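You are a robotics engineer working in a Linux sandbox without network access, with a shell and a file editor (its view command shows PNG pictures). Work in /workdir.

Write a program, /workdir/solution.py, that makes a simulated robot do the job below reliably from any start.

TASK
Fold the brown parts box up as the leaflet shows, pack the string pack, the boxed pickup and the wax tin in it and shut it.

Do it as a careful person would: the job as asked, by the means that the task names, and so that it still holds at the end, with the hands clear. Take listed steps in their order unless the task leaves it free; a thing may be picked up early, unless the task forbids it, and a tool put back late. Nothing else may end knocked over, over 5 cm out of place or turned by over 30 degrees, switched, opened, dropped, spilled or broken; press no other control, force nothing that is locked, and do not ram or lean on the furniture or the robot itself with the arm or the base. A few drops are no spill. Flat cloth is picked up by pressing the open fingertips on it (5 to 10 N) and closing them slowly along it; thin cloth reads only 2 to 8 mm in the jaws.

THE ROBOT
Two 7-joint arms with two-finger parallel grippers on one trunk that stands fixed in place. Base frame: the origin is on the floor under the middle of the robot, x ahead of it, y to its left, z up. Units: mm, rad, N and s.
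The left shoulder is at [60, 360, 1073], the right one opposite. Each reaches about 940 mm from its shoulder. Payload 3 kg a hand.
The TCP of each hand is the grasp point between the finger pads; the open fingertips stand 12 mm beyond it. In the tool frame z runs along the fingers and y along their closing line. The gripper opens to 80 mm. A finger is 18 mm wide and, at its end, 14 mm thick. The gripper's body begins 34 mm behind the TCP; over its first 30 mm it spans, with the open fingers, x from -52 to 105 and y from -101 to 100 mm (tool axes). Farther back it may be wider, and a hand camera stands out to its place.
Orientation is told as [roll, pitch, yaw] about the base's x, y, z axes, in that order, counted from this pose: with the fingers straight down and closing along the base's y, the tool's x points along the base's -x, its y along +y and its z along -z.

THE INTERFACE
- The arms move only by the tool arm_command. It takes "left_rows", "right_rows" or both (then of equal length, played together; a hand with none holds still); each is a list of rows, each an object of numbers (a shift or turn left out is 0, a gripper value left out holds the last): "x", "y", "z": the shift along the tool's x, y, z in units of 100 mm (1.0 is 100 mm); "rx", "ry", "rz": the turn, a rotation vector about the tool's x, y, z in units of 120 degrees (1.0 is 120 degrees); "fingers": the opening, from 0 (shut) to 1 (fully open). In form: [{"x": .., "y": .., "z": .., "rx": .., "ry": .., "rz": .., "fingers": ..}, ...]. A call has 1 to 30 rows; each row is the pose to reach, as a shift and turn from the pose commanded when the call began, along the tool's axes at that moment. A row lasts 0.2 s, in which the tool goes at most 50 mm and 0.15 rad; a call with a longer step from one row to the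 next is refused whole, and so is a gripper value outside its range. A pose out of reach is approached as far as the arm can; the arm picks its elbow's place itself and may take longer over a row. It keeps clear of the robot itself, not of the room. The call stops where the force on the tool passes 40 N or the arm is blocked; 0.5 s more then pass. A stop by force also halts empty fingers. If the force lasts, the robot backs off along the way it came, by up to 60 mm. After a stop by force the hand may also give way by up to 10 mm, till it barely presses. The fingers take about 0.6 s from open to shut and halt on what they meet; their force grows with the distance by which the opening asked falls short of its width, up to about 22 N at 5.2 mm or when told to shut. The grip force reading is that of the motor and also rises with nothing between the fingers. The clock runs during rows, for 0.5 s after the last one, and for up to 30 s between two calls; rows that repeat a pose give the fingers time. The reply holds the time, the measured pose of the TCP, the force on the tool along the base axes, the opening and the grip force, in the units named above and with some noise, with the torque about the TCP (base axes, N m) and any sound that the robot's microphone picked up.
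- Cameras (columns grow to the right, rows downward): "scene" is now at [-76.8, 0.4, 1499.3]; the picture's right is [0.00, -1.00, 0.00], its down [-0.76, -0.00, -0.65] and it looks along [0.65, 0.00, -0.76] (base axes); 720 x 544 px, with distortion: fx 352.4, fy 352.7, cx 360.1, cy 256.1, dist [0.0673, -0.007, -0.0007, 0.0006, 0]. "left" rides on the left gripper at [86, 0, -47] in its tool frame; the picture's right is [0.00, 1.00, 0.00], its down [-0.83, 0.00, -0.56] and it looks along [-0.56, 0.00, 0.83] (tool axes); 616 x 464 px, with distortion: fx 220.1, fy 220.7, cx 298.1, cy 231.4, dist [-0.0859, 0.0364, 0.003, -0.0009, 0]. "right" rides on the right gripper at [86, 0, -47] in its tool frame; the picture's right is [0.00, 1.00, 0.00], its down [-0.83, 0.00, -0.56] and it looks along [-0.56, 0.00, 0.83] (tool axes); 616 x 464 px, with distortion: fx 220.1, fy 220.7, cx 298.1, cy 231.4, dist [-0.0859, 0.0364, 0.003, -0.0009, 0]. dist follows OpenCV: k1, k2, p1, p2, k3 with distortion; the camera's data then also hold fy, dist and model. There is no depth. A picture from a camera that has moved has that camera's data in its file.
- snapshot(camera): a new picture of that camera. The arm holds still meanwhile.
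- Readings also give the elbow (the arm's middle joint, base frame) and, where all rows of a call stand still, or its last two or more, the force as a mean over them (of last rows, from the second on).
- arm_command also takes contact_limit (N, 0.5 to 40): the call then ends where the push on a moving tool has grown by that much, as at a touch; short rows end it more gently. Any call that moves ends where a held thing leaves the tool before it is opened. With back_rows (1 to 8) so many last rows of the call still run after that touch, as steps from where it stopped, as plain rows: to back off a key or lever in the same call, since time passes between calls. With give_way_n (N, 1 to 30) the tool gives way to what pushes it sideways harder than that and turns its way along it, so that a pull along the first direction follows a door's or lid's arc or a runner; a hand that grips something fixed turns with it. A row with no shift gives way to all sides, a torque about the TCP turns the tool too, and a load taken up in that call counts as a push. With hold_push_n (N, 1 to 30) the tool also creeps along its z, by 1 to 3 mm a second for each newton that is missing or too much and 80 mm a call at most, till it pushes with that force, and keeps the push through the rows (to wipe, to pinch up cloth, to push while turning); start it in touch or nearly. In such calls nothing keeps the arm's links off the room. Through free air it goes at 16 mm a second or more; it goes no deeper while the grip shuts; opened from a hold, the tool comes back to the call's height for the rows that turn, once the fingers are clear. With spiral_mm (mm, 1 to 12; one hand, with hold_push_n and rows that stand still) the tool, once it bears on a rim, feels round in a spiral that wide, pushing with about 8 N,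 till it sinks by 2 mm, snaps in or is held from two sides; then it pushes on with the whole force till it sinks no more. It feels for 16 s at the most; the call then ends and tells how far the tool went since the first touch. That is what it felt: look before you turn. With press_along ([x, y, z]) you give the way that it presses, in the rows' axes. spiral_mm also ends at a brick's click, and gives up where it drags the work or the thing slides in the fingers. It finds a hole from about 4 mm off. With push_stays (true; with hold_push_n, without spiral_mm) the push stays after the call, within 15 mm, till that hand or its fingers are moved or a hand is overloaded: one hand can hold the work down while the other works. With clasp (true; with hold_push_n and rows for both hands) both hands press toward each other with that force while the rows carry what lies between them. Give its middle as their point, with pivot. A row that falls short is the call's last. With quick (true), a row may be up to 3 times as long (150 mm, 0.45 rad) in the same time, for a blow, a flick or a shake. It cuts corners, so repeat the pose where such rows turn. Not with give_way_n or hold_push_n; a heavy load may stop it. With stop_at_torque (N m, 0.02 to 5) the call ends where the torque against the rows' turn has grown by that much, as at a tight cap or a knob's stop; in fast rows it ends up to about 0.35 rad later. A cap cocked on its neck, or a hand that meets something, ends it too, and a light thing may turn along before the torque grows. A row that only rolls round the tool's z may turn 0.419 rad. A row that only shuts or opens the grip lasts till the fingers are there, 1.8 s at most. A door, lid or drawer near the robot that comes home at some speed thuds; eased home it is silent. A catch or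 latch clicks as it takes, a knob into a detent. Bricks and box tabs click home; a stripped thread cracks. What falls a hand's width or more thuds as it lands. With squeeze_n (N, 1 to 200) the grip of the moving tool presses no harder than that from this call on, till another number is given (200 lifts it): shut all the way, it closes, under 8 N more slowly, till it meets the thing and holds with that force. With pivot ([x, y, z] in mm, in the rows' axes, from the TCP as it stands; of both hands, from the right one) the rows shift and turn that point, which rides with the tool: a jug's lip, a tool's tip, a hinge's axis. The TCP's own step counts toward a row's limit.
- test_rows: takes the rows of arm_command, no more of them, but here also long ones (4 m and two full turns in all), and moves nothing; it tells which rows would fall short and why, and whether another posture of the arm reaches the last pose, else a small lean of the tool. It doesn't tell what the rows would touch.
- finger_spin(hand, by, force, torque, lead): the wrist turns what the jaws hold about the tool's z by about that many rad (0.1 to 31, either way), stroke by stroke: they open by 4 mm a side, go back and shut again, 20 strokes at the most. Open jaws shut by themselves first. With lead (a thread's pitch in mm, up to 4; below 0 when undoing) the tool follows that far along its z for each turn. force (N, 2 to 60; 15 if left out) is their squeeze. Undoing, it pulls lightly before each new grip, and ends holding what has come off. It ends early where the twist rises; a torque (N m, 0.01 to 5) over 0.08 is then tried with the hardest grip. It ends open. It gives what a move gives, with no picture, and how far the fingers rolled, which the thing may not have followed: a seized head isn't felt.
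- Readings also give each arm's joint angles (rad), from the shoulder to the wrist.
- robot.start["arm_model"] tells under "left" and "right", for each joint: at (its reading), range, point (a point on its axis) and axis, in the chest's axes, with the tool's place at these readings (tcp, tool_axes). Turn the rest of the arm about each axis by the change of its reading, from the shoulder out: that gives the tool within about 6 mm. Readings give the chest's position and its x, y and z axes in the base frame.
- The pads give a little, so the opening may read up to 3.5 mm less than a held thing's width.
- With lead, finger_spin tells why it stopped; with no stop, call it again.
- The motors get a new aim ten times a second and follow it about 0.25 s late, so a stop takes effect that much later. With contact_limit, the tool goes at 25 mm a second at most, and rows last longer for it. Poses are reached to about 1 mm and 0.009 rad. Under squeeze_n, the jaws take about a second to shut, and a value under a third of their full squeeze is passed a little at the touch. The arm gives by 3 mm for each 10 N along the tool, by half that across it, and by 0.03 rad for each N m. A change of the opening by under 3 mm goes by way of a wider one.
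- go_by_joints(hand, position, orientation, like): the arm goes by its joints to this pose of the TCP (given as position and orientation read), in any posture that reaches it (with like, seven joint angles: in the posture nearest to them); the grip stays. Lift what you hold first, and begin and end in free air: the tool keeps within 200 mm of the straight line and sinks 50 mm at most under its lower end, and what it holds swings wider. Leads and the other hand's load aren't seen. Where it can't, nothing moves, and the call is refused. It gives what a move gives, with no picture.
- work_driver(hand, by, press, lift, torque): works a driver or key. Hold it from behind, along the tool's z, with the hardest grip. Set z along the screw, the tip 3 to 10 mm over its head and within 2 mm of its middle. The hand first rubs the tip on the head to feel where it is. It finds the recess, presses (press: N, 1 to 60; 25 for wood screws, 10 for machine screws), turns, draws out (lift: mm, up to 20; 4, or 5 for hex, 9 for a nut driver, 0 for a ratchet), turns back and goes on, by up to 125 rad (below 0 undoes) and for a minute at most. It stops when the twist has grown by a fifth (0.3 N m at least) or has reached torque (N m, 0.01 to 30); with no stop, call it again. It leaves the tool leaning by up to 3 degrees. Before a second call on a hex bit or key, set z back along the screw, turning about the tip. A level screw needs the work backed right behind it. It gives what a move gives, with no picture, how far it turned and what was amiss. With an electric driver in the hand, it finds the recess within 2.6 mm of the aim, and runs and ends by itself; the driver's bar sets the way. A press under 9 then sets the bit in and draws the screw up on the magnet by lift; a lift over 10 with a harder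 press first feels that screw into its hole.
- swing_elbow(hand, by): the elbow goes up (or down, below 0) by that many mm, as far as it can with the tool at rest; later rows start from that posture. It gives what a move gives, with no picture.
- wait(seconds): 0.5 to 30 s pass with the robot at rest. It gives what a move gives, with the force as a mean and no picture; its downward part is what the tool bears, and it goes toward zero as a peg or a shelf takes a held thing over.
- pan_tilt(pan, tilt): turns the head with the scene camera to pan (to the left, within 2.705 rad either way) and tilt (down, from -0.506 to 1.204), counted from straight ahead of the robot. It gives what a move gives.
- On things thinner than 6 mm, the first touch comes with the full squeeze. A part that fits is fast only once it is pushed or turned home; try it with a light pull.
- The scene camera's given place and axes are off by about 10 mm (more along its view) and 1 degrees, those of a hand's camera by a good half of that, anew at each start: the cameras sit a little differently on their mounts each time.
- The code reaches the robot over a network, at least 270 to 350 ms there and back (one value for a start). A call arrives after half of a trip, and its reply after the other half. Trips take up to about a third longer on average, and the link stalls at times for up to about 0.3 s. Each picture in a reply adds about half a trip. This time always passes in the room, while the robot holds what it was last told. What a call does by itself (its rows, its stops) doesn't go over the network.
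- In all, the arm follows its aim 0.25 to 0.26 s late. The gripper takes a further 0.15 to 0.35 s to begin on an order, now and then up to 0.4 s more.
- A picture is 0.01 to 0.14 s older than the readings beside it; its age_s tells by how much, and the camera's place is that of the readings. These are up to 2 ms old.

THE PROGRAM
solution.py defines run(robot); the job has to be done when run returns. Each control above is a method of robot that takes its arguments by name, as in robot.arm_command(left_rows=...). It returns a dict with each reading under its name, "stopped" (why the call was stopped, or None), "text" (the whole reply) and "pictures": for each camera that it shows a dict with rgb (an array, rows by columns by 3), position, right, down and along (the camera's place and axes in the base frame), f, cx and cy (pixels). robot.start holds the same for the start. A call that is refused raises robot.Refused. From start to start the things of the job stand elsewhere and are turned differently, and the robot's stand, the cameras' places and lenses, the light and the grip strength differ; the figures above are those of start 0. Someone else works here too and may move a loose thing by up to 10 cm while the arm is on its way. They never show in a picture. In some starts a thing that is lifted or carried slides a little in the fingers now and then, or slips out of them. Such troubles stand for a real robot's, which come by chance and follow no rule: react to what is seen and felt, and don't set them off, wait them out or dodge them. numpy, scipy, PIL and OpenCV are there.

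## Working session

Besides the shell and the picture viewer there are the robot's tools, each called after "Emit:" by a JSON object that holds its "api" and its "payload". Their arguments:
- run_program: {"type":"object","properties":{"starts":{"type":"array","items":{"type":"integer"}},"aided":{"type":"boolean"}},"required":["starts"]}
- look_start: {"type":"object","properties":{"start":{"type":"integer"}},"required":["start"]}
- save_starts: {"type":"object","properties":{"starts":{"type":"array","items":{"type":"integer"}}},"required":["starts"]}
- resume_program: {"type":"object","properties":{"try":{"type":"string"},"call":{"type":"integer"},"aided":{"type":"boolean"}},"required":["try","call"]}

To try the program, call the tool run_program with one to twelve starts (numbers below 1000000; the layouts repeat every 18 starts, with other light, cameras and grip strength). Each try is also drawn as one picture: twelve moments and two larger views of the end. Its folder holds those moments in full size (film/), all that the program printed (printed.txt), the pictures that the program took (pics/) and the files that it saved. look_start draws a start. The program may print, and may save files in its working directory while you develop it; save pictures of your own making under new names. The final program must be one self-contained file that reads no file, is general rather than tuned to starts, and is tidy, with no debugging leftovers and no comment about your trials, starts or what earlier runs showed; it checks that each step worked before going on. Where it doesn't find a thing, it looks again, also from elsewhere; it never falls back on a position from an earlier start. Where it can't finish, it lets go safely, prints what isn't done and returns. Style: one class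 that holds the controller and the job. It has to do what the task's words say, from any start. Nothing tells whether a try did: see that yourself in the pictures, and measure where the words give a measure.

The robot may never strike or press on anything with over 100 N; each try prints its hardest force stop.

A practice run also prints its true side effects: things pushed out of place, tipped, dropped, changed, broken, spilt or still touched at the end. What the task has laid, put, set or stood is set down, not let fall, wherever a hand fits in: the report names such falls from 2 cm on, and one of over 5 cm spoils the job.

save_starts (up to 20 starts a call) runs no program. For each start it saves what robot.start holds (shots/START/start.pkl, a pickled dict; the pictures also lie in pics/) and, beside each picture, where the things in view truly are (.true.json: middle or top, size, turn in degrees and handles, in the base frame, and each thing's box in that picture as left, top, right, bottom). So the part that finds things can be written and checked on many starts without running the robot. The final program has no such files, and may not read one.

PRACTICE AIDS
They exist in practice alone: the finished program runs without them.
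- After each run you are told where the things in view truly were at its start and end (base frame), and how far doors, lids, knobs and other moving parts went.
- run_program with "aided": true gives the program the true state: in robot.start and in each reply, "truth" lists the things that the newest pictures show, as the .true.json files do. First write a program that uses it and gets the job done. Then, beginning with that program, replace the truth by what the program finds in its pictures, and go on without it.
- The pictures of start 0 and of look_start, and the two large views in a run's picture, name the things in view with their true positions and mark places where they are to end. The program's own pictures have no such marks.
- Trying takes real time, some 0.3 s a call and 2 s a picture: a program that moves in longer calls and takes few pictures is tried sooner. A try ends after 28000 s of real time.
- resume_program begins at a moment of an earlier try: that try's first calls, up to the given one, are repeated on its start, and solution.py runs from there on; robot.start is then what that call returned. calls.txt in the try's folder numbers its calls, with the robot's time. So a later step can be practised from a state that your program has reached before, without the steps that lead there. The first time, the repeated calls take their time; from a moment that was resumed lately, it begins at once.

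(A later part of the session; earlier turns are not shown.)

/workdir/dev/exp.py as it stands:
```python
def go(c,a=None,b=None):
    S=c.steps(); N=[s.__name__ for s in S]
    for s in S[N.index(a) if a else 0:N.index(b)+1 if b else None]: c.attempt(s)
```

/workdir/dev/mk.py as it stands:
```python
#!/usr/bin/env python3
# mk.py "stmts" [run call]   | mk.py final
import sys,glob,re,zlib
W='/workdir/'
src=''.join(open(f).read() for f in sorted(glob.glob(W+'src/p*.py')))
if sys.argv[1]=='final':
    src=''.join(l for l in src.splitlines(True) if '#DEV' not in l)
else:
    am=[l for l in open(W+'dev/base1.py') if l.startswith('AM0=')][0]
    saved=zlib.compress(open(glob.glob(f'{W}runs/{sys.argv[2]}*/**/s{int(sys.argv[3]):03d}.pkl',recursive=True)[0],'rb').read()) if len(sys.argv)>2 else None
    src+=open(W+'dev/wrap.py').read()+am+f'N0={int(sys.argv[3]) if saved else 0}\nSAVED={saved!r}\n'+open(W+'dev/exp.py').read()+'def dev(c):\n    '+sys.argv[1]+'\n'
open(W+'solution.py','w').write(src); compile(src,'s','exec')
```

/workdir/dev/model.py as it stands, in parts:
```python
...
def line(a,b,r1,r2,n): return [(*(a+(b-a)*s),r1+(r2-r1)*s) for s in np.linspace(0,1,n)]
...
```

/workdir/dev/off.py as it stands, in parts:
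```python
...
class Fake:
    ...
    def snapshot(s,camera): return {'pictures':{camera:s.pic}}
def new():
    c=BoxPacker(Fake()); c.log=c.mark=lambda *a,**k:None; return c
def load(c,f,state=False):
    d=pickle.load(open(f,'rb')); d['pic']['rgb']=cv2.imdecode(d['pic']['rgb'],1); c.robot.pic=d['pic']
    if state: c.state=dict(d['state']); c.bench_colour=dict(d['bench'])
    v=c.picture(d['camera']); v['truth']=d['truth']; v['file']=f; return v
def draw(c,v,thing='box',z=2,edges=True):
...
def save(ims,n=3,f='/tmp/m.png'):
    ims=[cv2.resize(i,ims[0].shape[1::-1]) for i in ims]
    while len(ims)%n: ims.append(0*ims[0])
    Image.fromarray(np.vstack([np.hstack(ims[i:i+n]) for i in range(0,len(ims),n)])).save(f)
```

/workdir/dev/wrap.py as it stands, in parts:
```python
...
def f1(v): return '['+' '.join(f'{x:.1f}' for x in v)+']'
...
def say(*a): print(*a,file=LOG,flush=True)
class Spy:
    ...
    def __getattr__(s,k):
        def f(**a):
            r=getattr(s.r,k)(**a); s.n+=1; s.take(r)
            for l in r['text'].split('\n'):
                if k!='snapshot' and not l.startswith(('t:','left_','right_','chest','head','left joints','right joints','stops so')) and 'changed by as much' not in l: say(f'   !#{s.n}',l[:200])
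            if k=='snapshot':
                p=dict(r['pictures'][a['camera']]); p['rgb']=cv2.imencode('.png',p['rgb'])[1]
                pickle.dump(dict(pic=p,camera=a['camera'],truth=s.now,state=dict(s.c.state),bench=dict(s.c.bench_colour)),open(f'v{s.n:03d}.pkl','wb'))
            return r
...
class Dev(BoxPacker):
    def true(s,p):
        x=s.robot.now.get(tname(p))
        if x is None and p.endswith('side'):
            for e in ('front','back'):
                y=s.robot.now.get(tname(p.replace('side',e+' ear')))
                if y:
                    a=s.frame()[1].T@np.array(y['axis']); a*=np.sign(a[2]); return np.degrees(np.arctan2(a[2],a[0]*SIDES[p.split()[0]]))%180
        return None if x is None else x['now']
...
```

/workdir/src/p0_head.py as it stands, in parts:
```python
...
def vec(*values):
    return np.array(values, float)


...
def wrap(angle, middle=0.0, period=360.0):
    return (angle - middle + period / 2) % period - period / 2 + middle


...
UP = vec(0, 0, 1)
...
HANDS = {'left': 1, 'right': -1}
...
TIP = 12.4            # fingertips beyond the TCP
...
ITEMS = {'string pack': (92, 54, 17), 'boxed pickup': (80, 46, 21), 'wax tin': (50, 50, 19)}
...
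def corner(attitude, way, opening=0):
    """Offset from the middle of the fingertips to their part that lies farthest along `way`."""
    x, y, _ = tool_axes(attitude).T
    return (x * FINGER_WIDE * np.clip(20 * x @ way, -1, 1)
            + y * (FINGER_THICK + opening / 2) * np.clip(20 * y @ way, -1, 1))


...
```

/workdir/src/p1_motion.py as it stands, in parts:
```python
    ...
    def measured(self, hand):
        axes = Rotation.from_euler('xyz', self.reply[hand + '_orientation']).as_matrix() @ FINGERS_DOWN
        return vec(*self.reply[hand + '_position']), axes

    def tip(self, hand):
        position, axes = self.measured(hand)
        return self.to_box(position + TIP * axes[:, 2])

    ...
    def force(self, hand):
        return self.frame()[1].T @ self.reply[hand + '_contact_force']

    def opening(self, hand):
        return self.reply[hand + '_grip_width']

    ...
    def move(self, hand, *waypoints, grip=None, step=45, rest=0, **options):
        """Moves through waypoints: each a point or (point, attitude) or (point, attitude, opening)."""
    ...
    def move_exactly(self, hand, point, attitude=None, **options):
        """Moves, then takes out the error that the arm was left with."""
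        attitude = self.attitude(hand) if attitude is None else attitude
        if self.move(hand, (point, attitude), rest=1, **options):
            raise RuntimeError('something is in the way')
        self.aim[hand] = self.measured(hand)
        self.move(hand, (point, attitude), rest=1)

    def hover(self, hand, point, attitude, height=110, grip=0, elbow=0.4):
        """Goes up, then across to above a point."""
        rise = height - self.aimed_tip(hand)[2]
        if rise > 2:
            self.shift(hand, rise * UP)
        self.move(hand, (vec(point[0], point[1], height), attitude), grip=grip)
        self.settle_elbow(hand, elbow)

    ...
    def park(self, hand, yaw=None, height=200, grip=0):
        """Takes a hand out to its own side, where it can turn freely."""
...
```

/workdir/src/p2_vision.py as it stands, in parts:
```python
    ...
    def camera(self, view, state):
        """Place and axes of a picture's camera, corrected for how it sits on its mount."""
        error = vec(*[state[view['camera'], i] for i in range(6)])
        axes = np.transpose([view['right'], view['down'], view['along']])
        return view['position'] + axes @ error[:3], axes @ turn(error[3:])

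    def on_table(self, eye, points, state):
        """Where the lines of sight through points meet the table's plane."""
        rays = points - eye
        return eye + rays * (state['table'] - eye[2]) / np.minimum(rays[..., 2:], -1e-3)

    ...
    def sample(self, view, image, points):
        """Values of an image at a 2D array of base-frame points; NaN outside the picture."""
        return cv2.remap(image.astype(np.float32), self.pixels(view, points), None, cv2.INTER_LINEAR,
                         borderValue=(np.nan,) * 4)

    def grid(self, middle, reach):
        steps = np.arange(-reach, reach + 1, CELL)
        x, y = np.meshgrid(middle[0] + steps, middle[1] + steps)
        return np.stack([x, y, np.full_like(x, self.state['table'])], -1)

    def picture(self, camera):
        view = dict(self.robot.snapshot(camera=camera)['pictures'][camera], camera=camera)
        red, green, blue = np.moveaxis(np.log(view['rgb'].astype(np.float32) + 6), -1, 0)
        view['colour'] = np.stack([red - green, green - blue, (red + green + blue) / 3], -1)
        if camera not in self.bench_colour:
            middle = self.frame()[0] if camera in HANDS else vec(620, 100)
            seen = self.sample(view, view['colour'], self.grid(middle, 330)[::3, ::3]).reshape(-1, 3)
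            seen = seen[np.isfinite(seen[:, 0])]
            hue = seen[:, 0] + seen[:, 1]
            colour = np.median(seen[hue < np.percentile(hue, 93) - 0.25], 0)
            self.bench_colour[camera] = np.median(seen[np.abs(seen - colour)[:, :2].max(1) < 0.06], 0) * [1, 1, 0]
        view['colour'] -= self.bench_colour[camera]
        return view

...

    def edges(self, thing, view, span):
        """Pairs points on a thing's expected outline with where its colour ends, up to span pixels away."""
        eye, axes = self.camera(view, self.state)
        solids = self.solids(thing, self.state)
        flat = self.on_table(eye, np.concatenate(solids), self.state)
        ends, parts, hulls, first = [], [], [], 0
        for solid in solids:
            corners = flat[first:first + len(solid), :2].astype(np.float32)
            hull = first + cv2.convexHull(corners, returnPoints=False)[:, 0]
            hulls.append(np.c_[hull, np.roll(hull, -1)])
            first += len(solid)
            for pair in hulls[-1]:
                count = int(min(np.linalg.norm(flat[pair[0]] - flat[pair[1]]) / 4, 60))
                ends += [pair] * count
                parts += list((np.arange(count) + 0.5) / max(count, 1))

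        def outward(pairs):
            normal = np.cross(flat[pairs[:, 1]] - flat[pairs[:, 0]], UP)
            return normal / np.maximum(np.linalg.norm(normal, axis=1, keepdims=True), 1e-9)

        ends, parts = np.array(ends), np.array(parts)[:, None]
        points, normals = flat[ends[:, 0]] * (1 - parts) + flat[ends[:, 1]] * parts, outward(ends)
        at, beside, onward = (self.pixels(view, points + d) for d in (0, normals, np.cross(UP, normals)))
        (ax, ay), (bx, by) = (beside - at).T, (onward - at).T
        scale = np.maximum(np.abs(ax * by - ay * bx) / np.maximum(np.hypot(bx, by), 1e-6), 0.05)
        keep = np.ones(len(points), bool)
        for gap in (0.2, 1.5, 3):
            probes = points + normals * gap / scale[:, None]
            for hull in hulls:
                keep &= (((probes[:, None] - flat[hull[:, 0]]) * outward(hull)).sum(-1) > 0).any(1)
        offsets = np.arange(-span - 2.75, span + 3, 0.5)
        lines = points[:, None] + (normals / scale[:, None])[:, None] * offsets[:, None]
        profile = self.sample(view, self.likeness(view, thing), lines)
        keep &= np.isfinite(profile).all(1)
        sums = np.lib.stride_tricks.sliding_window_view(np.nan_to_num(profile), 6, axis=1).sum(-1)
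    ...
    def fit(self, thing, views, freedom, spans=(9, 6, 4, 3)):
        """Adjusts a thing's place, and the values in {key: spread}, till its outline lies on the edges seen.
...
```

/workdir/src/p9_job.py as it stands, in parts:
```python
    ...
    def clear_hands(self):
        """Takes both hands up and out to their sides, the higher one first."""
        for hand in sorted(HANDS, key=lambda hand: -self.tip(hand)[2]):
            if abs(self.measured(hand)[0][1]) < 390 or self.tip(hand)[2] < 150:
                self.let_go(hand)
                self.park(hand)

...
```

```bash
cd /workdir && cut -c1-190 runs/039_start2/log.txt | tail -n 110; ls runs/039_start2 | head -20; ls runs | tail -5
```

```text
#48 survey [0.98, 0.93, 0.75, 0.82, 0.95, 0.91, 0.86, 0.84] 740.30 box[-1.3 2.0]y-0.2 
#50 == survey t=90 real=47 box[-1.3 2.0]y-0.2 Ns=0 Fs=0 NFe=-0 FBe=0 T=-0 I=-0 B=-0 Lid=0 Nw=-0 Fw=-0 Fl=-0 
#52 look l q=0.86  box[-1.4 2.1]y-0.3 
#60 look r q=0.76 Ns:0/0 box[-1.7 1.6]y-0.3 
#65 push R[-140 48 2] F[-13 -2 4] g0 box[-0.9 1.0]y-0.3 
#66 arc R[-102 47 49] F[-4 -1 4] g0 box[-0.9 1.0]y-0.3 Ns=78 
#70 look r q=0.76 Ns:36/37 box[-2.0 1.4]y-0.4 Ns=37 
#75 fold R[-62 -24 25] F[-9 -3 5] g0 box[1.2 -0.9]y2.1 Ns=140 NFe=-11 NBe=-11 
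#77 fold R[-62 -23 26] F[-6 -1 3] g0 box[2.8 -2.1]y3.3 Ns=137 NFe=-5 NBe=-5 
#81 look r q=0.79 Ns:82/78 box[-1.0 2.6]y0.2 Ns=78 NFe=-1 NBe=-1 
#89 == fold_near_side t=166 real=100 box[-2.5 3.8]y0.2 Ns=77 Fs=1 NFe=-1 FBe=0 F=0 T=-0 I=-0 B=0 Lid=-0 Nw=-0 Fw=0 Fl=0 
#96 look r q=0.98 Ns:77/77 box[-0.6 2.2]y0.1 
#99 look r q=0.90  box[-1.9 2.1]y-0.1 
#102 workplace [490.   25.  740.3] 4 box[-1.9 2.1]y-0.1 
#108 look r q=0.97 Ns:78/78 box[-2.1 1.0]y-0.1 
#113 == square_up t=208 real=125 box[-2.1 1.0]y-0.1 Ns=77 Fs=1 NFe=-1 NBe=-1 FBe=0 F=0 T=0 I=-0 B=-0 Lid=0 Nw=0 Fw=0 Fl=0 
#119 look r q=0.91  box[-1.5 1.4]y-0.2 
#126 look l q=0.68 Fs:2/1 box[-0.4 2.1]y-0.1 
#131 push L[138 -27 5] F[12 -1 0] g0 box[-1.4 2.2]y-0.1 Fs=4 
#132 arc L[99 -27 50] F[3 1 2] g0 box[-1.4 2.2]y-0.1 Fs=80 
#136 look l q=0.55 Fs:38/38 box[0.3 1.5]y-0.4 Fs=38 
#141 fold L[63 25 27] F[9 0 2] g0 box[-0.6 2.6]y0.8 Fs=138 FFe=-7 FBe=-7 
#143 fold L[63 24 28] F[9 2 1] g0 box[-0.6 2.6]y0.8 
#147 look l q=0.66 Fs:82/78 box[-0.7 1.3]y-0.4 Fs=78 FFe=-1 FBe=-1 
#155 == fold_far_side t=292 real=179 box[-1.7 1.4]y-0.4 Ns=77 Fs=78 NFe=-1 NBe=-1 FBe=-1 F=0 T=-0 I=-0 B=0 Lid=0 Nw=0 Fw=0 Fl=-0 
#157 look l q=0.93  box[-1.7 1.2]y-0.2 
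#168 ear R[-53 -42 14] F[0 0 0] g0 box[-1.7 1.2]y-0.2 Ns=75 NFe=142 
#176 ear R[51 -43 14] F[-0 0 -0] g0 box[-1.7 1.2]y-0.2 Fs=75 NFe=76 FFe=143 
#181 look r q=0.63 NFe:76/76 FFe:76/76 Ns:76/75 Fs:76/74 box[-1.2 0.4]y-0.3 FFe=76 
#189 == fold_front_ears t=380 real=247 box[-1.2 0.4]y-0.3 Ns=75 Fs=74 NFe=76 NBe=-1 FBe=-1 F=0 T=-0 I=-0 B=-0 Lid=0 Nw=0 Fw=0 Fl=0 
#191 look r q=0.80  box[-1.3 -0.4]y-0.3 
#202 ear L[-50 43 14] F[-0 0 -1] g0 box[-0.2 0.5]y-0.3 Ns=78 NBe=143 
#209 sweep L[-74 41 11] F[-0 1 1] g47 box[-0.2 0.5]y-0.3 Ns=74 NBe=140 
#210 pinch L[-76 40 12] F[0 -1 -1] g12 box[0.8 0.4]y-0.3 Ns=88 NBe=167 
#218 ear L[51 43 15] F[-0 -0 0] g0 box[-0.2 0.5]y-0.3 Ns=78 Fs=76 NBe=94 FBe=143 
#225 sweep L[74 40 13] F[-0 0 0] g48 box[-0.2 0.5]y-0.3 Fs=73 FBe=140 
#226 pinch L[76 39 12] F[0 0 0] g13 box[-0.2 0.5]y0.3 Fs=90 FBe=166 
#231 look l q=0.83 NBe:92/94 FBe:92/92 Ns:78/77 Fs:78/78 box[-0.6 1.8]y0.0 Fs=78 FBe=92 
#238 == fold_back_ears t=501 real=353 box[-1.6 1.9]y-0.6 Ns=77 Fs=77 NFe=76 NBe=94 FBe=92 F=0 T=-0 I=0 B=0 Lid=0 Nw=0 Fw=0 Fl=0 
#242 look l q=0.78  box[-1.2 1.5]y-0.4 
#247 hold L[2 34 2] F[-6 3 24] g0 box[-1.3 0.5]y-0.4 
#249 look r q=0.23 I:-0/0 box[-1.1 0.4]y-0.4 
#254 push R[0 -182 -0] F[-2 -11 2] g0 box[0.0 1.2]y-0.4 
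#255 arc R[1 -143 47] F[0 -5 13] g0 box[0.1 2.2]y0.1 T=7 I=74 
#259 look r q=0.15 I:36/35 box[-0.7 0.6]y-0.4 T=3 I=35 
#263 front R[0 -78 64] F[-0 -2 4] g0 box[-0.7 0.6]y-0.4 Ns=73 Fs=73 NFe=85 FFe=85 F=76 T=11 I=62 
#265 look r q=0.23 F:36/37 I:40/35 box[-0.7 -1.7]y-0.4 NFe=76 FFe=76 F=37 T=3 I=35 
#272 == raise_front_wall t=567 real=409 box[-0.7 -1.7]y-0.4 Ns=74 Fs=74 NFe=76 NBe=94 FBe=92 F=37 T=3 I=35 B=0 Lid=-0 Nw=0 Fw=0 Fl=0 
#277 look l q=0.94  box[-0.4 2.2]y-0.3 
#286 F R[0 -81 66] F[1 -0 1] g40 box[-0.4 2.2]y-0.3t1 Ns=72 NFe=86 FFe=86 F=80 T=7 I=48 
#287 roll (-20, 35) R[0 -70 58] F[-1 -1 4] g40 box[-0.4 2.2]y-0.3 NFe=91 FFe=91 F=87 I=54 
#288 roll (-10, 35) R[0 -69 53] F[-1 -1 7] g42 box[-0.4 2.2]y-0.3 Ns=74 NFe=94 FFe=93 T=10 I=63 
#289 roll (0, 30) R[0 -67 52] F[-1 1 12] g42 box[-0.4 2.2]y-0.3 NFe=96 FFe=96 I=68 
#290 dither R[0 -68 48] F[-0 -1 4] g41 box[-0.4 2.2]y-0.3 Ns=78 Fs=78 NFe=88 FFe=88 T=12 I=82 
#291 dither R[-0 -67 46] F[-1 1 4] g41 box[-0.4 2.2]y-0.3 I=87 
#292 dither R[-1 -67 43] F[-0 1 4] g41 box[-0.4 2.2]y-0.3 Ns=80 Fs=80 F=89 I=93 
#293 dither R[-1 -67 42] F[1 2 4] g41 box[-0.4 2.2]y-0.3 I=97 
#294 roll (20, 20, -80) R[-0 -61 42] F[0 1 5] g39 box[-0.4 2.2]y-0.3 I=100 
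#295 roll (40, 10, -78) R[0 -59 40] F[-4 0 17] g33 box[-0.4 2.2]y-0.3 Ns=82 Fs=82 NFe=91 FFe=91 F=91 T=15 I=105 
#296 roll (55, 5, -77) R[1 -58 36] F[-1 7 17] g28 box[-0.4 2.2]y-0.3 Ns=84 NFe=89 FFe=89 T=22 I=109 
#297 roll (70, 0, -76) R[1 -60 32] F[-2 7 14] g23 box[-0.4 2.2]y-0.3 Ns=85 Fs=85 T=30 I=115 
#298 roll (80, 0, -75) R[1 -64 27] F[3 6 9] g14 box[-0.5 1.2]y-0.3 Ns=87 Fs=87 T=43 I=122 
#299 roll (90, 0, -74) R[1 -67 24] F[2 7 4] g9 box[-0.5 1.2]y-0.3 T=56 
#302 pinched R[-1 -67 12] F[1 4 -0] g9 box[-0.5 1.2]y-0.3 T=58 B=-2 
#303 palm R[-1 -67 12] F[-2 -1 29] g9 box[-0.5 1.2]y-0.3 T=60 I=119 
#304 open 0 6.9 R[-2 -65 7] F[-1 0 28] g14 box[-0.5 1.2]y-0.3 T=69 I=105 B=-0 
#307 pinched R[-4 -68 8] F[0 6 1] g9 box[-0.6 0.2]y-0.3 I=111 
#308 palm R[-3 -68 7] F[-2 -1 32] g9 box[-0.6 0.2]y-0.3 
   !#309 heard: click, click
#309 open 2 4.9 R[-3 -68 5] F[-2 0 31] g13 box[-0.6 0.2]y-0.3 Ns=89 Fs=89 T=90 I=91 
#314 look r q=0.88 F:91/89 box[-0.8 1.3]y-0.1 
#322 == roll_inner_wall t=687 real=509 box[-0.8 1.3]y-0.1 Ns=89 Fs=89 NFe=90 NBe=93 FBe=92 F=89 T=88 I=91 B=-1 Lid=0 Nw=1 Fw=1 Fl=0 
#326 look l q=0.91  box[-1.6 -0.8]y-0.3 
#333 look r q=0.57 Nw:-1/1 box[-2.3 0.4]y-0.3 
#338 push R[-128 218 2] F[-13 -2 3] g0 box[-2.3 0.4]y-0.3 
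#339 arc R[-94 219 41] F[-4 -2 4] g0 box[0.8 1.1]y-0.3 Nw=79 
#343 look r q=0.58 Nw:37/38 box[-1.5 0.8]y-0.3 Nw=38 
#348 fold R[-50 214 14] F[-3 0 3] g0 box[-0.6 -0.3]y0.2 Nw=165 
#352 look r q=0.79 Nw:92/91 box[-2.1 -0.0]y-0.0 Nw=91 
#359 == fold_near_wing t=761 real=557 box[-3.1 0.1]y0.0 Ns=89 Fs=89 NFe=90 NBe=93 FBe=92 F=89 T=88 I=91 B=-0 Lid=0 Nw=91 Fw=1 Fl=0 
#365 look r q=0.85  box[-1.5 1.1]y-0.2 
#373 look l q=0.74 Fw:2/1 box[-0.9 0.9]y-0.1 
#378 push L[125 206 5] F[13 0 0] g0 box[-0.9 0.9]y-0.1 Fw=3 
#379 arc L[91 206 42] F[3 -1 2] g0 box[-0.9 0.9]y-0.1 Fw=83 
#383 look l q=0.73 Fw:40/41 box[-1.1 0.9]y-0.4 Fw=41 
#388 fold L[50 213 15] F[1 3 2] g0 box[-1.1 0.9]y-0.4 Fw=165 
#392 look l q=0.68 Fw:92/91 box[-0.9 -0.1]y-0.4 Fw=91 
#401 == fold_far_wing t=846 real=610 box[-0.9 -0.1]y-0.4 Ns=89 Fs=89 NFe=90 NBe=93 FBe=92 F=89 T=88 I=91 B=-0 Lid=0 Nw=91 Fw=91 Fl=0 
#405 look r q=0.87  box[-2.0 1.2]y-0.4 
#413 look l q=0.40 Fl:-0/0 box[-1.2 1.0]y-0.3 
   !#417 stopped in row 7 (left hand): the force on the tool passed its limit at 40 N (the readings are from after the stop); the commanded pose is now the measured one
EXC RuntimeError('stopped in row 7 (left hand): the force on the tool passed its limit at 40 N (the readings are from after the stop); the commanded pose is now the measured one') ['attempt:
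#417 STOP L[0 307 -0] F[0 0 0] g8 R[0 132 3] F[-1 -1 1] g0 box[-1.2 1.0]y-0.3 Ns=89 Fs=89 NBe=93 FBe=92 T=88 I=91 B=-0 Lid=0 Nw=91 Fw=91 Fl=0 
calls.txt
film
film.png
log.txt
pics
printed.txt
s050.pkl
s089.pkl
s113.pkl
s155.pkl
s189.pkl
s238.pkl
s272.pkl
s322.pkl
s359.pkl
s401.pkl
solution.py
v009.pkl
v014.pkl
v017.pkl
037_start3
038_start0
038_start13
038_start9
039_start2
```

View /workdir/start0/pics/000_scene.png

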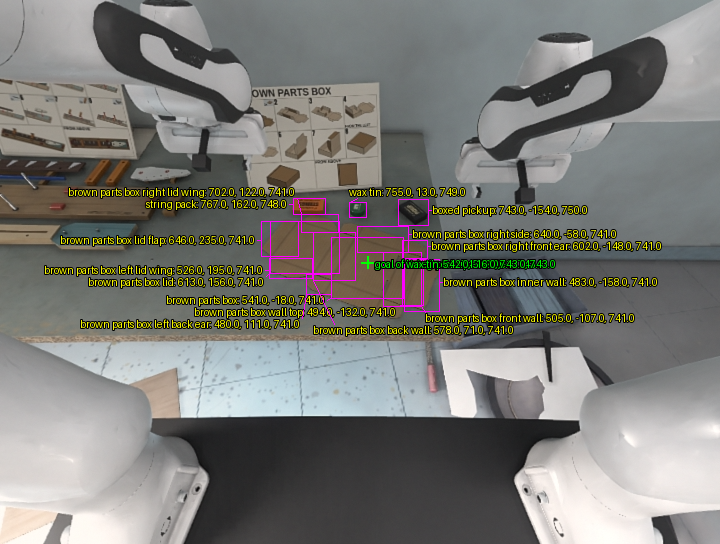

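```bash
cd /workdir && tail -n 12 runs/039_start2/calls.txt | cut -c1-400; ls runs/039_start2/film; cat runs/039_start2/printed.txt | tail -5
```

```text
406 856.2 s arm_command
407 859.9 s arm_command
408 861.2 s arm_command
409 863.7 s arm_command
410 865.9 s arm_command
411 867.3 s arm_command
412 869.0 s go_by_joints
413 869.3 s snapshot
414 871.3 s arm_command
415 873.8 s arm_command
416 875.2 s arm_command
417 877.3 s arm_command
00_0s.png
01_31s.png
02_73s.png
03_107s.png
04_154s.png
05_213s.png
06_296s.png
07_415s.png
08_569s.png
09_665s.png
10_782s.png
11_878s.png
STOP stopped in row 7 (left hand): the force on the tool passed its limit at 40 N (the readings are from after the stop); the commanded pose is now the measured one
```

View /workdir/runs/039_start2/film.png

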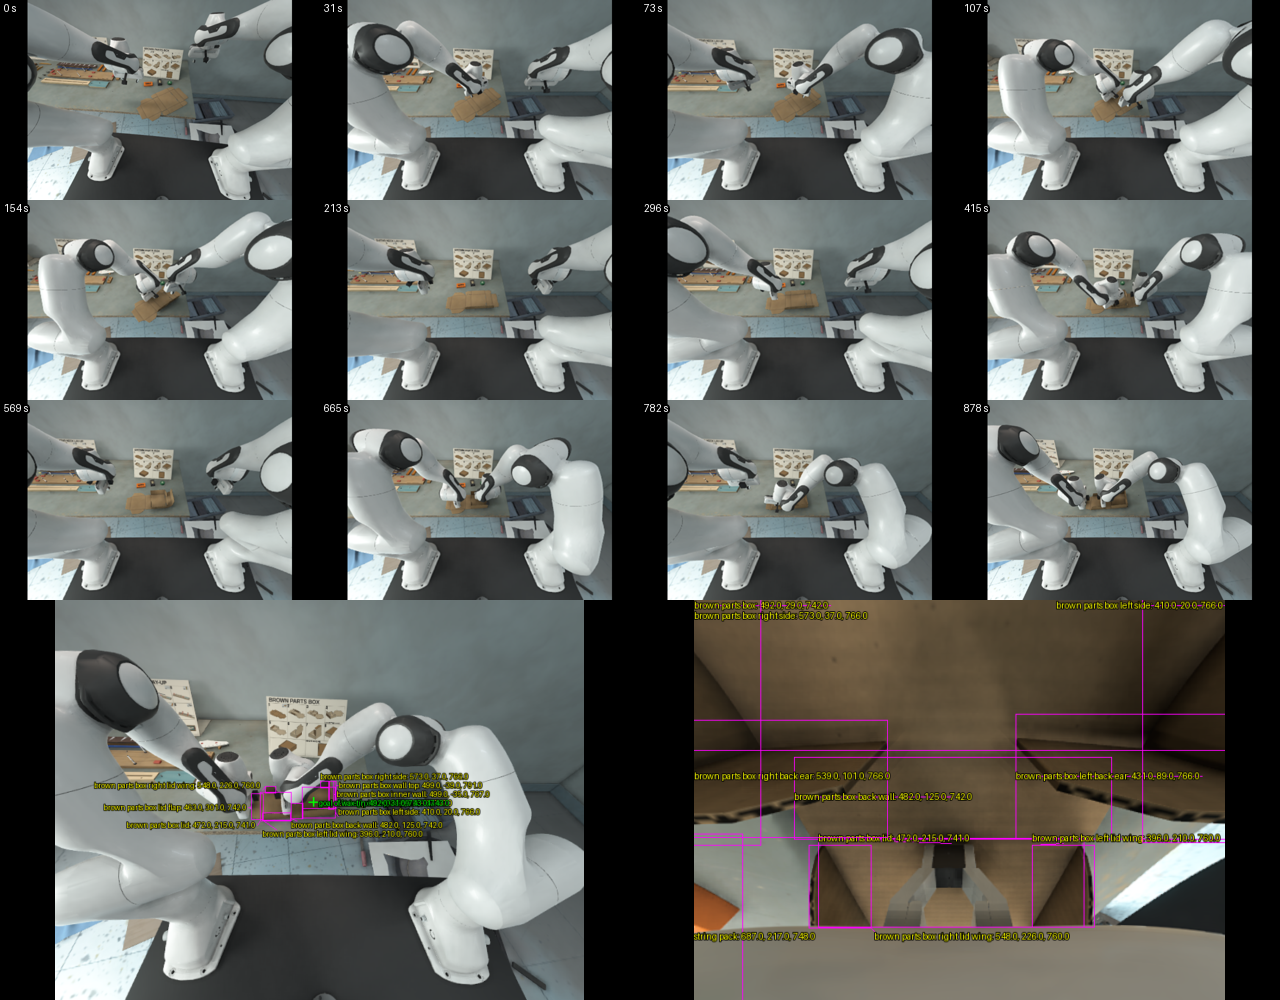

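```bash
cd /workdir && cat >> dev/exp.py <<'EOF'
def touchtest(c):
    c.park('left', -90)
    for att in ((-90,0,0),(-90,-6,0)):
        for v in (307,309,305,311):
            start=vec(0,v,0)-corner(att,-UP)
            c.hover('left',start,att,height=40)
            c.move_exactly('left', start + 6 * UP, contact_limit=6, step=5); g=c.opening('left')
            try: r=c.move('left', start - 2 * UP, contact_limit=2, step=1.2)
            except RuntimeError as e: r='STOP'
            say(att,v,r,g,c.opening('left'),f1(c.tip('left')+corner(att,-UP)),f1(c.force('left')))
    c.clear_hands()
EOF
dev/mk.py "touchtest(c); go(c,'crease_flap')" 039 401
```

```text
(no output)
```

Emit:
{"api": "resume_program", "payload": {"try": "039_start2", "call": 401, "aided": true}}

```text
start 2: the program ran to its end; ended at 1038 s after 102 calls; force stops 1, the hardest at 40 N; side effects: none; picture: runs/040_start2/film.png
truly, at the start (base frame, mm): brown parts box middle [503.0, -6.0, 741.0], turned 36.0 degrees; string pack middle [687.0, 217.0, 748.0], turned 100.0 degrees; brown parts box inside top [502.0, -4.0, 743.0], turned 36.0 degrees; boxed pickup middle [724.0, 99.0, 750.0], turned -169.0 degrees; wax tin middle [724.0, -10.0, 749.0], turned 163.0 degrees; brown parts box right lid wing middle [470.0, 205.0, 741.0], turned to 0.0 degrees (shut 90.0, open 0.0); brown parts box lid flap middle [344.0, 217.0, 741.0], turned to 0.0 degrees (shut 90.0, open 0.0); brown parts box lid middle [394.0, 146.0, 741.0], turned to -0.0 degrees (shut 90.0, open 0.0); brown parts box right back ear middle [533.0, 134.0, 741.0], turned to 0.0 degrees (shut 90.0, open 0.0); brown parts box back wall middle [447.0, 73.0, 741.0], turned to -0.0 degrees (shut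 90.0, open 0.0); brown parts box inner wall middle [592.0, -129.0, 741.0], turned to -0.0 degrees (shut 90.0, open 0.0); brown parts box left lid wing middle [315.0, 93.0, 741.0], turned to 0.0 degrees (shut 90.0, open 0.0); brown parts box wall top middle [576.0, -107.0, 741.0], turned to -0.0 degrees (shut 90.0, open 0.0); brown parts box front wall middle [559.0, -84.0, 741.0], turned to -0.0 degrees (shut 90.0, open 0.0); brown parts box right side middle [589.0, 56.0, 741.0], turned to -0.0 degrees (shut 90.0, open 0.0); brown parts box left front ear middle [474.0, -147.0, 741.0], turned to -0.0 degrees (shut 90.0, open 0.0)
truly, at the end (base frame, mm): brown parts box middle [489.0, 26.0, 741.0], turned 6.0 degrees; string pack middle [687.0, 217.0, 748.0], turned 100.0 degrees; brown parts box inside top [489.0, 28.0, 743.0], turned 6.0 degrees; boxed pickup middle [724.0, 99.0, 750.0], turned -169.0 degrees; wax tin middle [724.0, -10.0, 749.0], turned 163.0 degrees; brown parts box lid flap middle [465.0, 247.0, 866.0], turned to 51.1 degrees (shut 90.0, open 0.0); brown parts box lid middle [471.0, 192.0, 808.0], turned to -0.5 degrees (shut 90.0, open 0.0); brown parts box right lid wing middle [548.0, 192.0, 825.0], turned to 91.2 degrees (shut 90.0, open 0.0); brown parts box left lid wing middle [396.0, 175.0, 825.0], turned to 91.3 degrees (shut 90.0, open 0.0); brown parts box back wall middle [479.0, 118.0, 756.0], turned to 35.2 degrees (shut 90.0, open 0.0); brown parts box right back ear middle [536.0, 100.0, 766.0], turned to 91.1 degrees (shut 90.0, open 0.0); brown parts box left back ear middle [428.0, 87.0, 766.0], turned to 92.3 degrees (shut 90.0, open 0.0); locating pin middle [746.0, 565.0, 762.0], turned 90.0 degrees; brown parts box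 wall top middle [497.0, -42.0, 791.0], turned to 84.2 degrees (shut 90.0, open 0.0); brown parts box front wall middle [497.0, -45.0, 766.0], turned to 89.4 degrees (shut 90.0, open 0.0); brown parts box inner wall middle [497.0, -38.0, 767.0], turned to 94.9 degrees (shut 90.0, open 0.0)
truly, parts that move: brown parts box right lid wing turns from 90 (shut) to 0 (open) degrees: 0 at the start, 0 to 164.7 on the way, 91.2 at the end; brown parts box lid flap turns from 90 (shut) to 0 (open) degrees: 0 at the start, 0 to 95.1 on the way, 51.1 at the end; brown parts box lid turns from 90 (shut) to 0 (open) degrees: -0 at the start, -0.5 to 1.4 on the way, -0.5 at the end; brown parts box right back ear turns from 90 (shut) to 0 (open) degrees: 0 at the start, -7.5 to 165.9 on the way, 91.1 at the end; brown parts box back wall turns from 90 (shut) to 0 (open) degrees: -0 at the start, -1.8 to 87.4 on the way, 35.2 at the end; brown parts box inner wall turns from 90 (shut) to 0 (open) degrees: -0 at the start, -0 to 122.5 on the way, 94.9 at the end; brown parts box left lid wing turns from 90 (shut) to 0 (open) degrees: 0 at the start, 0 to 165.1 on the way, 91.3 at the end; brown parts box wall top turns from 90 (shut) to 0 (open) degrees: -0 at the start, -0.2 to 89.8 on the way, 84.2 at the end
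```

```bash
cd /workdir && cut -c1-200 runs/040*/log.txt
```

```text
(-90, 0, 0) 307 True 0.0 0.0 [0.1 306.1 -0.4] [-0.7 0.1 0.5]
(-90, 0, 0) 309 True 0.0 0.0 [1.3 308.8 -0.3] [0.3 -0.2 -0.2]
   !#417 stopped in row 7 (left hand): the force on the tool passed its limit at 40 N (the readings are from after the stop); the commanded pose is now the measured one
(-90, 0, 0) 305 STOP 0.0 4.6 [0.4 304.0 -0.4] [0.6 0.2 0.4]
(-90, 0, 0) 311 True 0.0 0.0 [1.1 311.7 -0.4] [0.2 -0.1 0.6]
(-90, -6, 0) 307 True 0.0 0.0 [0.9 306.1 -0.3] [0.7 0.3 0.1]
(-90, -6, 0) 309 True 0.0 0.0 [1.2 309.0 -0.4] [0.7 0.2 0.1]
(-90, -6, 0) 305 True 0.0 0.0 [0.5 305.6 -0.2] [-0.5 -0.5 0.2]
(-90, -6, 0) 311 True 0.0 0.0 [0.7 311.6 -0.0] [-0.2 0.5 0.7]
#449 look r q=0.87  box[-1.5 1.4]y-0.4 
#457 look l q=0.39 Fl:0/0 box[-1.7 1.2]y-0.4 
#462 push L[-1 304 -0] F[-1 12 -0] g0 box[-1.7 1.2]y-0.4 
#463 arc L[-1 272 41] F[-3 5 12] g0 box[-1.7 1.2]y-0.4 Fl=80 
#468 look l q=0.38 Fl:37/38 box[-1.9 1.6]y-0.3 Fl=38 
#473 fold L[-1 263 28] F[-0 4 1] g0 box[-1.9 1.6]y-0.3 Fl=95 
#477 look l q=0.38 Fl:51/52 box[-0.6 1.0]y-0.1 Fl=52 
#484 == crease_flap t=996 real=664 box[-2.7 0.2]y0.4 Ns=89 Fs=89 NFe=90 NBe=93 FBe=92 F=89 T=88 B=-0 Lid=0 Nw=91 Fw=91 Fl=52 
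#487 look l q=0.94  box[-0.9 0.9]y0.1 
#492 tipped L[0 92 142] F[-1 0 2] g9 box[-2.2 72.5]y-1.7t89 I=94 B=87 
#498 look l q=0.97 B:34/35 box[-1.5 1.5]y-0.2 T=84 B=35 
#503 == raise_back_wall t=1038 real=693 box[-1.5 1.5]y-0.2 Ns=89 Fs=89 NFe=90 NBe=92 FBe=91 F=89 T=84 B=35 Lid=-0 Nw=91 Fw=91 Fl=51 
```

```bash
cd /workdir/dev && cat > /tmp/a.py <<'EOF'
from off import *
c=new(); ims=[]
for f,ex in (('039_start2/v249',{}),('039_start2/v265',{'front wall':37,'inner wall':35}),('040_start2/v457',{}),('039_start2/v333',{}),('039_start2/v136',{'far side':38}),('040_start2/v498',{'back wall':35})):
    v=load(c,W+'runs/'+f+'.pkl',True); c.state.update(ex); print(f,c.fit('box',[v],{}))
    ims.append(draw(c,v,z=1))
save(ims,3)
EOF
PYTHONPATH=. python3 /tmp/a.py
```

```text
Traceback (most recent call last):
  File "/tmp/a.py", line 1, in <module>
    from off import *
  File "/workdir/dev/off.py", line 4, in <module>
    exec(''.join(open(f).read() for f in sorted(glob.glob(W+'src/p*.py'))))
    ~~~~^^^^^^^^^^^^^^^^^^^^^^^^^^^^^^^^^^^^^^^^^^^^^^^^^^^^^^^^^^^^^^^^^^^
  File "<string>", line 7, in <module>
ModuleNotFoundError: No module named 'cv2'
```

View /tmp/m.png

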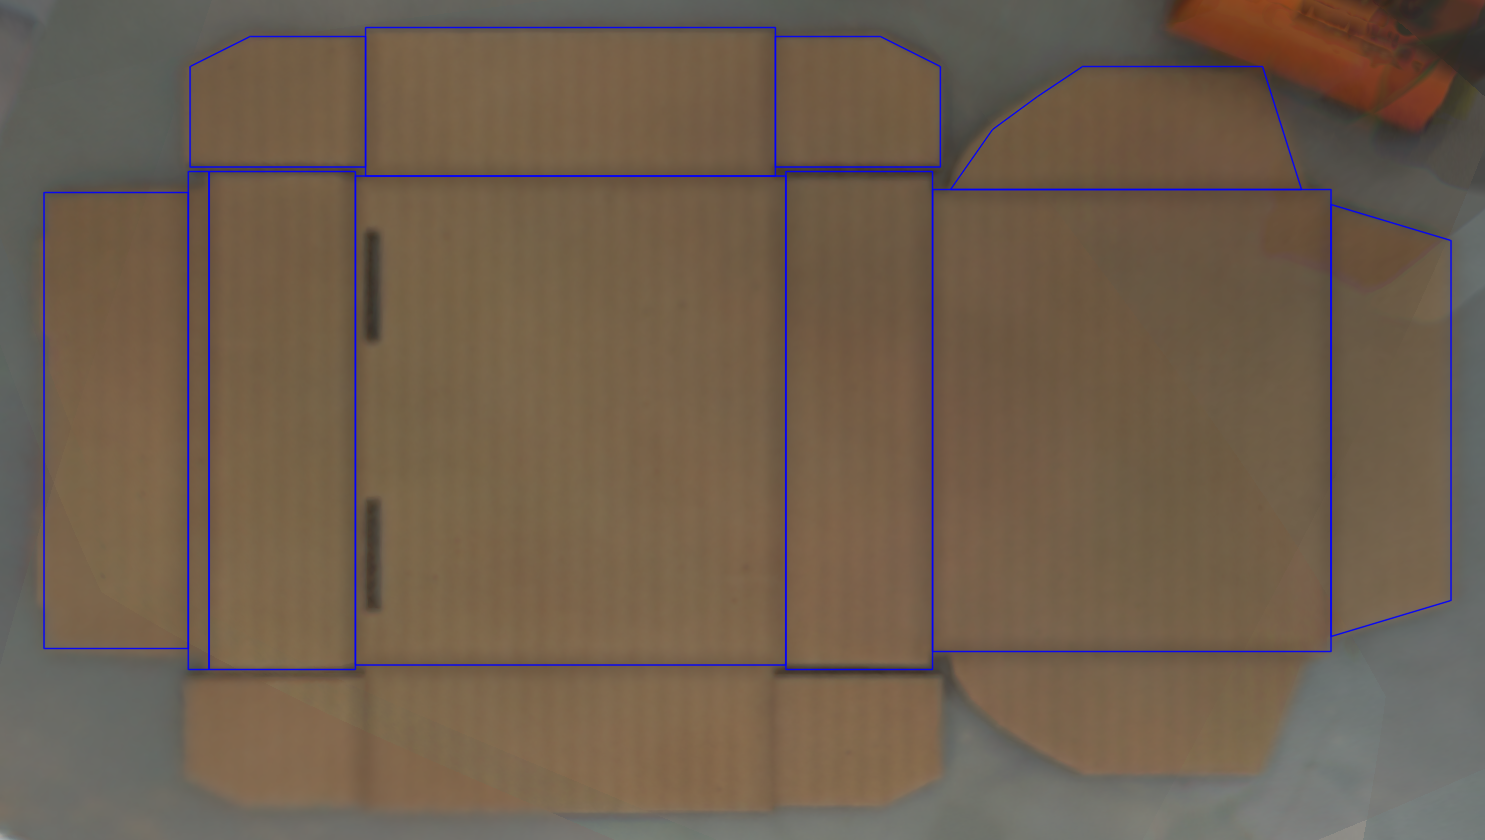

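```bash
cd /workdir/dev && echo $PYTHONPATH && cat > /workdir/dev/py <<'EOF'
#!/bin/bash
cd /workdir/dev; PYTHONPATH=$PYTHONPATH:/workdir/dev python3 "$@"
EOF
chmod +x py; ./py /tmp/a.py; nproc
```

```text
039_start2/v249 0.5386996904024768
039_start2/v265 0.33653846153846156
040_start2/v457 0.3932291666666667
039_start2/v333 0.5643939393939394
039_start2/v136 0.5565476190476191
040_start2/v498 0.9745222929936306
2
```

View /tmp/m.png

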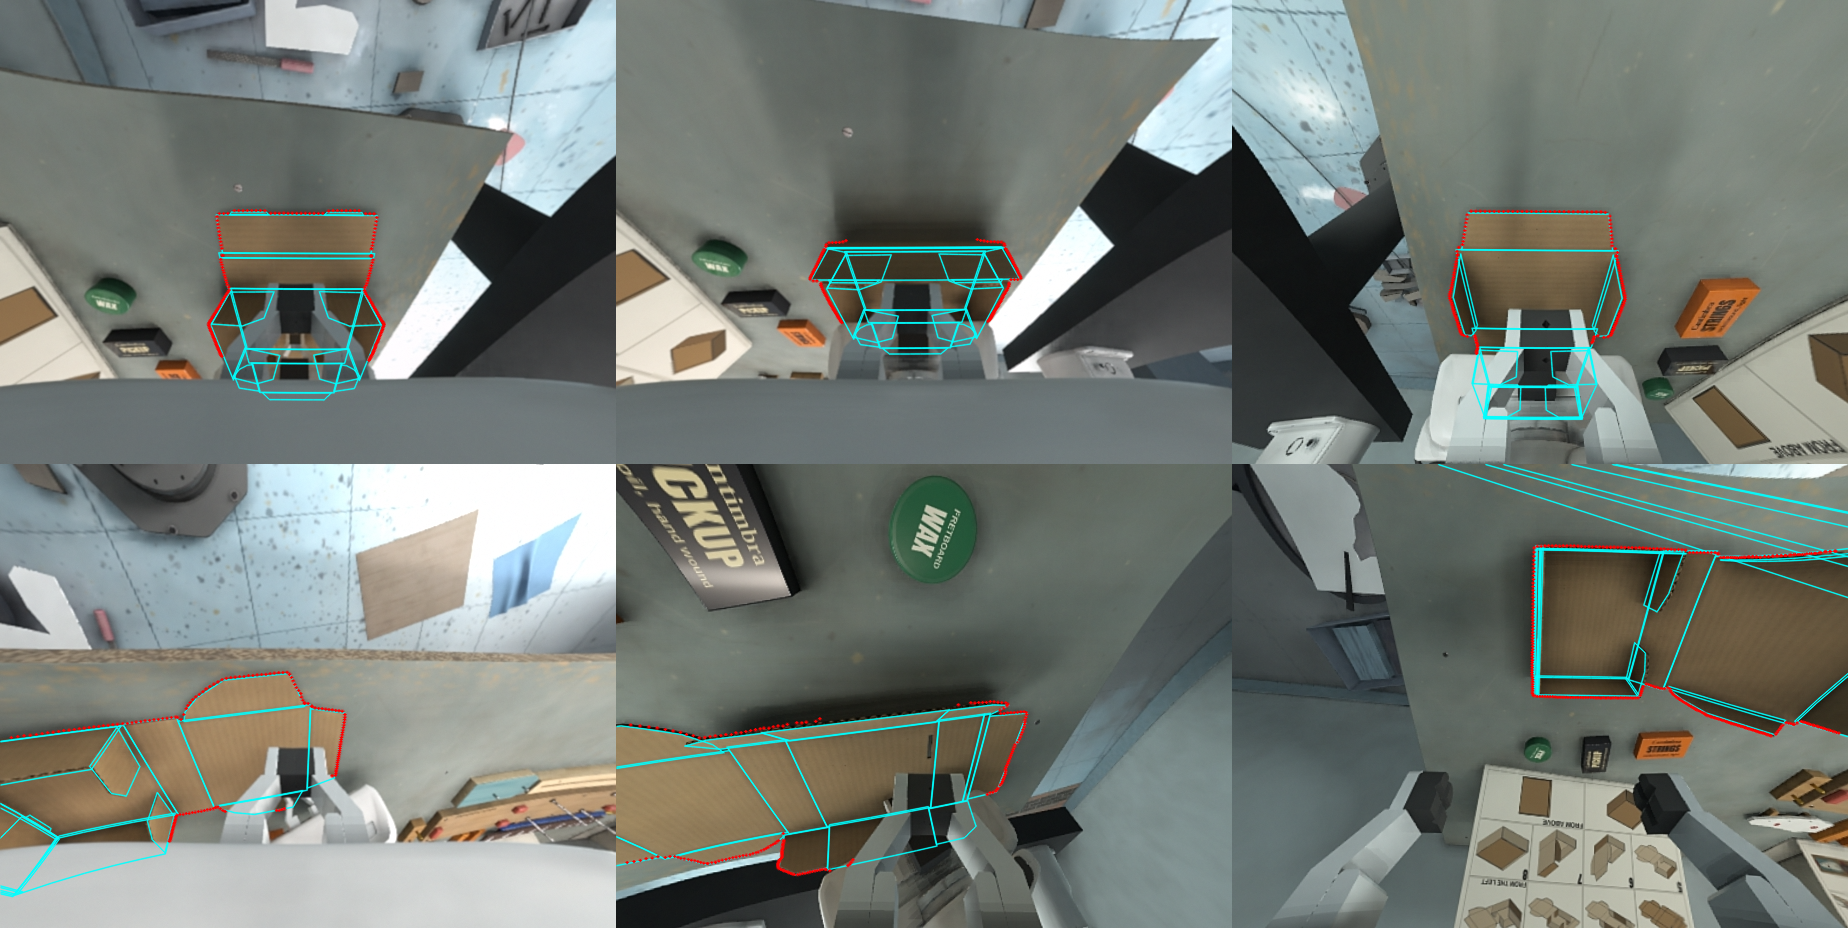

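```bash
cd /workdir && python3 - <<'EOF'
import re
p='src/p2_vision.py'; s=open(p).read()
s=s.replace("""        view = dict(self.robot.snapshot(camera=camera)['pictures'][camera], camera=camera)
""","""        view = dict(self.robot.snapshot(camera=camera)['pictures'][camera], camera=camera)
        view['hands'] = [(*self.measured(hand), self.opening(hand)) for hand in HANDS]
""")
s=s.replace('''    def edges(self, thing, view, span):''','''    def hidden(self, view, points):
        """Which base-frame points lie behind a hand in a picture."""
        eye = self.camera(view, self.state)[0]
        samples = eye + (points - eye)[:, None] * np.linspace(0.2, 1, 40)[:, None] ** 2
        blocked = np.zeros(len(points), bool)
        for position, axes, opening in view['hands']:
            x, y, z = np.moveaxis((samples - position) @ axes, -1, 0)
            x, outside, back = np.abs(x), np.abs(y) - opening / 2, TIP - z
            fingers = (x < 15) & (outside > -4) & (outside < 18 + 0.35 * back) & (back > -4) & (back < 50)
            body = (x < 38) & (np.abs(y) < 105) & (back > 42) & (back < 250)
            blocked |= (fingers | body).any(1)
        return blocked

    def edges(self, thing, view, span):''')
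s=s.replace("""        flat = self.on_table(eye, np.concatenate(solids), self.state)
        ends, parts""","""        corners = np.concatenate(solids)
        flat = self.on_table(eye, corners, self.state)
        ends, parts""")
s=s.replace("""            corners = flat[first:first + len(solid), :2].astype(np.float32)
            hull = first + cv2.convexHull(corners, returnPoints=False)[:, 0]
""","""            shadow = flat[first:first + len(solid), :2].astype(np.float32)
            hull = first + cv2.convexHull(shadow, returnPoints=False)[:, 0]
""")
s=s.replace("""        keep = np.ones(len(points), bool)
        for gap""","""        keep = ~self.hidden(view, corners[ends[:, 0]] * (1 - parts) + corners[ends[:, 1]] * parts)
        for gap""")
open(p,'w').write(s)
p='dev/wrap.py'; s=open(p).read()
s=s.replace("bench=dict(s.c.bench_colour))","bench=dict(s.c.bench_colour),reply={k:v for k,v in s.c.reply.items() if k not in('pictures','truth')})")
open(p,'w').write(s)
p='dev/off.py'; s=open(p).read()
s=s.replace("    v=c.picture(d['camera'])","    c.reply=d.get('reply',c.reply)\n    v=c.picture(d['camera'])")
open(p,'w').write(s)
EOF
cat > /tmp/a.py <<'EOF'
from off import *
import json
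for i in range(18):
    T={}
    for f in glob.glob(W+f'shots/{i}/**/*.true.json',recursive=True):
        d=json.load(open(f)); d=d if isinstance(d,list) else d.get('things',d)
        for x in d: T[x['name']]=x
    if i==0: print([k for k in T if 'brown' not in k]); print([v for k,v in T.items() if 'leaf' in k or 'wax' in k])
    print(i,' '.join(f"{k[:6]}({T[k]['centre'][0]:.0f},{T[k]['centre'][1]:.0f},{wrap(T[k].get('yaw',0),0,180):.0f})" for k in T if k in ITEMS or 'leaf' in k or k=='brown parts box'))
EOF
dev/py /tmp/a.py
```

```text
['string pack', 'boxed pickup', 'wax tin']
[{'name': 'wax tin', 'centre': [755.0, 13.0, 749.0], 'size': [50.0, 50.0, 19.0], 'yaw': 170.0, 'tilt': 0, 'foot_top_z': [740.0, 759.0], 'box': [123, 230, 157, 258]}]
0 brown (541,-18,-22) string(767,162,-90) boxed (743,-154,36) wax ti(755,13,-10)
1 brown (636,81,18) string(791,226,87) boxed (859,36,-24) wax ti(734,-168,9)
2 brown (503,-6,36) string(687,217,-80) boxed (724,99,11) wax ti(724,-10,-17)
3 brown (488,-1,-3) string(741,136,-82) boxed (748,3,65) wax ti(707,-123,8)
4 brown (473,-51,-14) string(712,135,-72) boxed (727,-18,62) wax ti(648,-260,30)
5 brown (510,81,21) string(689,238,-57) boxed (717,80,-74) wax ti(605,-153,-4)
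6 brown (476,-234,1) string(661,96,89) boxed (728,-88,88) wax ti(722,-277,73)
7 brown (432,134,16) string(568,-157,-14) boxed (619,281,-71) wax ti(601,-40,75)
8 brown (594,-37,31) string(744,372,16) boxed (761,181,25) wax ti(788,8,-12)
9 brown (648,-5,-6) string(860,61,-9) boxed (864,-65,-66) wax ti(746,-253,-30)
10 brown (611,-101,-13) string(829,139,-74) boxed (834,6,26) wax ti(800,-181,-25)
11 brown (457,-107,-11) string(637,174,-76) boxed (709,-37,-26) wax ti(678,-210,-90)
12 brown (538,61,18) string(739,272,8) boxed (784,135,23) wax ti(765,-78,9)
13 brown (543,172,26) string(714,337,53) boxed (763,147,-17) wax ti(766,-9,51)
14 brown (563,-55,21) string(769,192,-88) boxed (716,343,22) wax ti(756,33,-70)
15 brown (607,101,3) string(823,221,82) boxed (820,54,53) wax ti(784,-44,-38)
16 brown (569,88,12) string(779,165,-40) boxed (754,-140,-78) wax ti(842,-53,-30)
17 brown (482,0,13) string(689,166,-60) boxed (734,19,-88) wax ti(728,-135,-3)
```

```bash
cd /workdir && cat > /tmp/a.py <<'EOF'
from off import *
ims=[]
for i in range(18):
    c=new(); st=pickle.load(open(W+f'shots/{i}/start.pkl','rb')); c.robot.pic=st['pictures']['scene']; v=c.picture('scene')
    g=c.grid(vec(700,50),450)
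    im=np.nan_to_num(c.sample(v,v['rgb'],g)).astype(np.uint8)
    im=np.ascontiguousarray(im.transpose(1,0,2)[::-1,::-1][30:270])
    for x in (700,800,900): cv2.line(im,(0,int((1150-x)/2.5)-30),(12,int((1150-x)/2.5)-30),(255,0,0))
    cv2.putText(im,str(i),(15,20),0,.6,(255,255,0),2); ims.append(im)
save(ims,5)
EOF
dev/py /tmp/a.py
```

```text
(no output)
```

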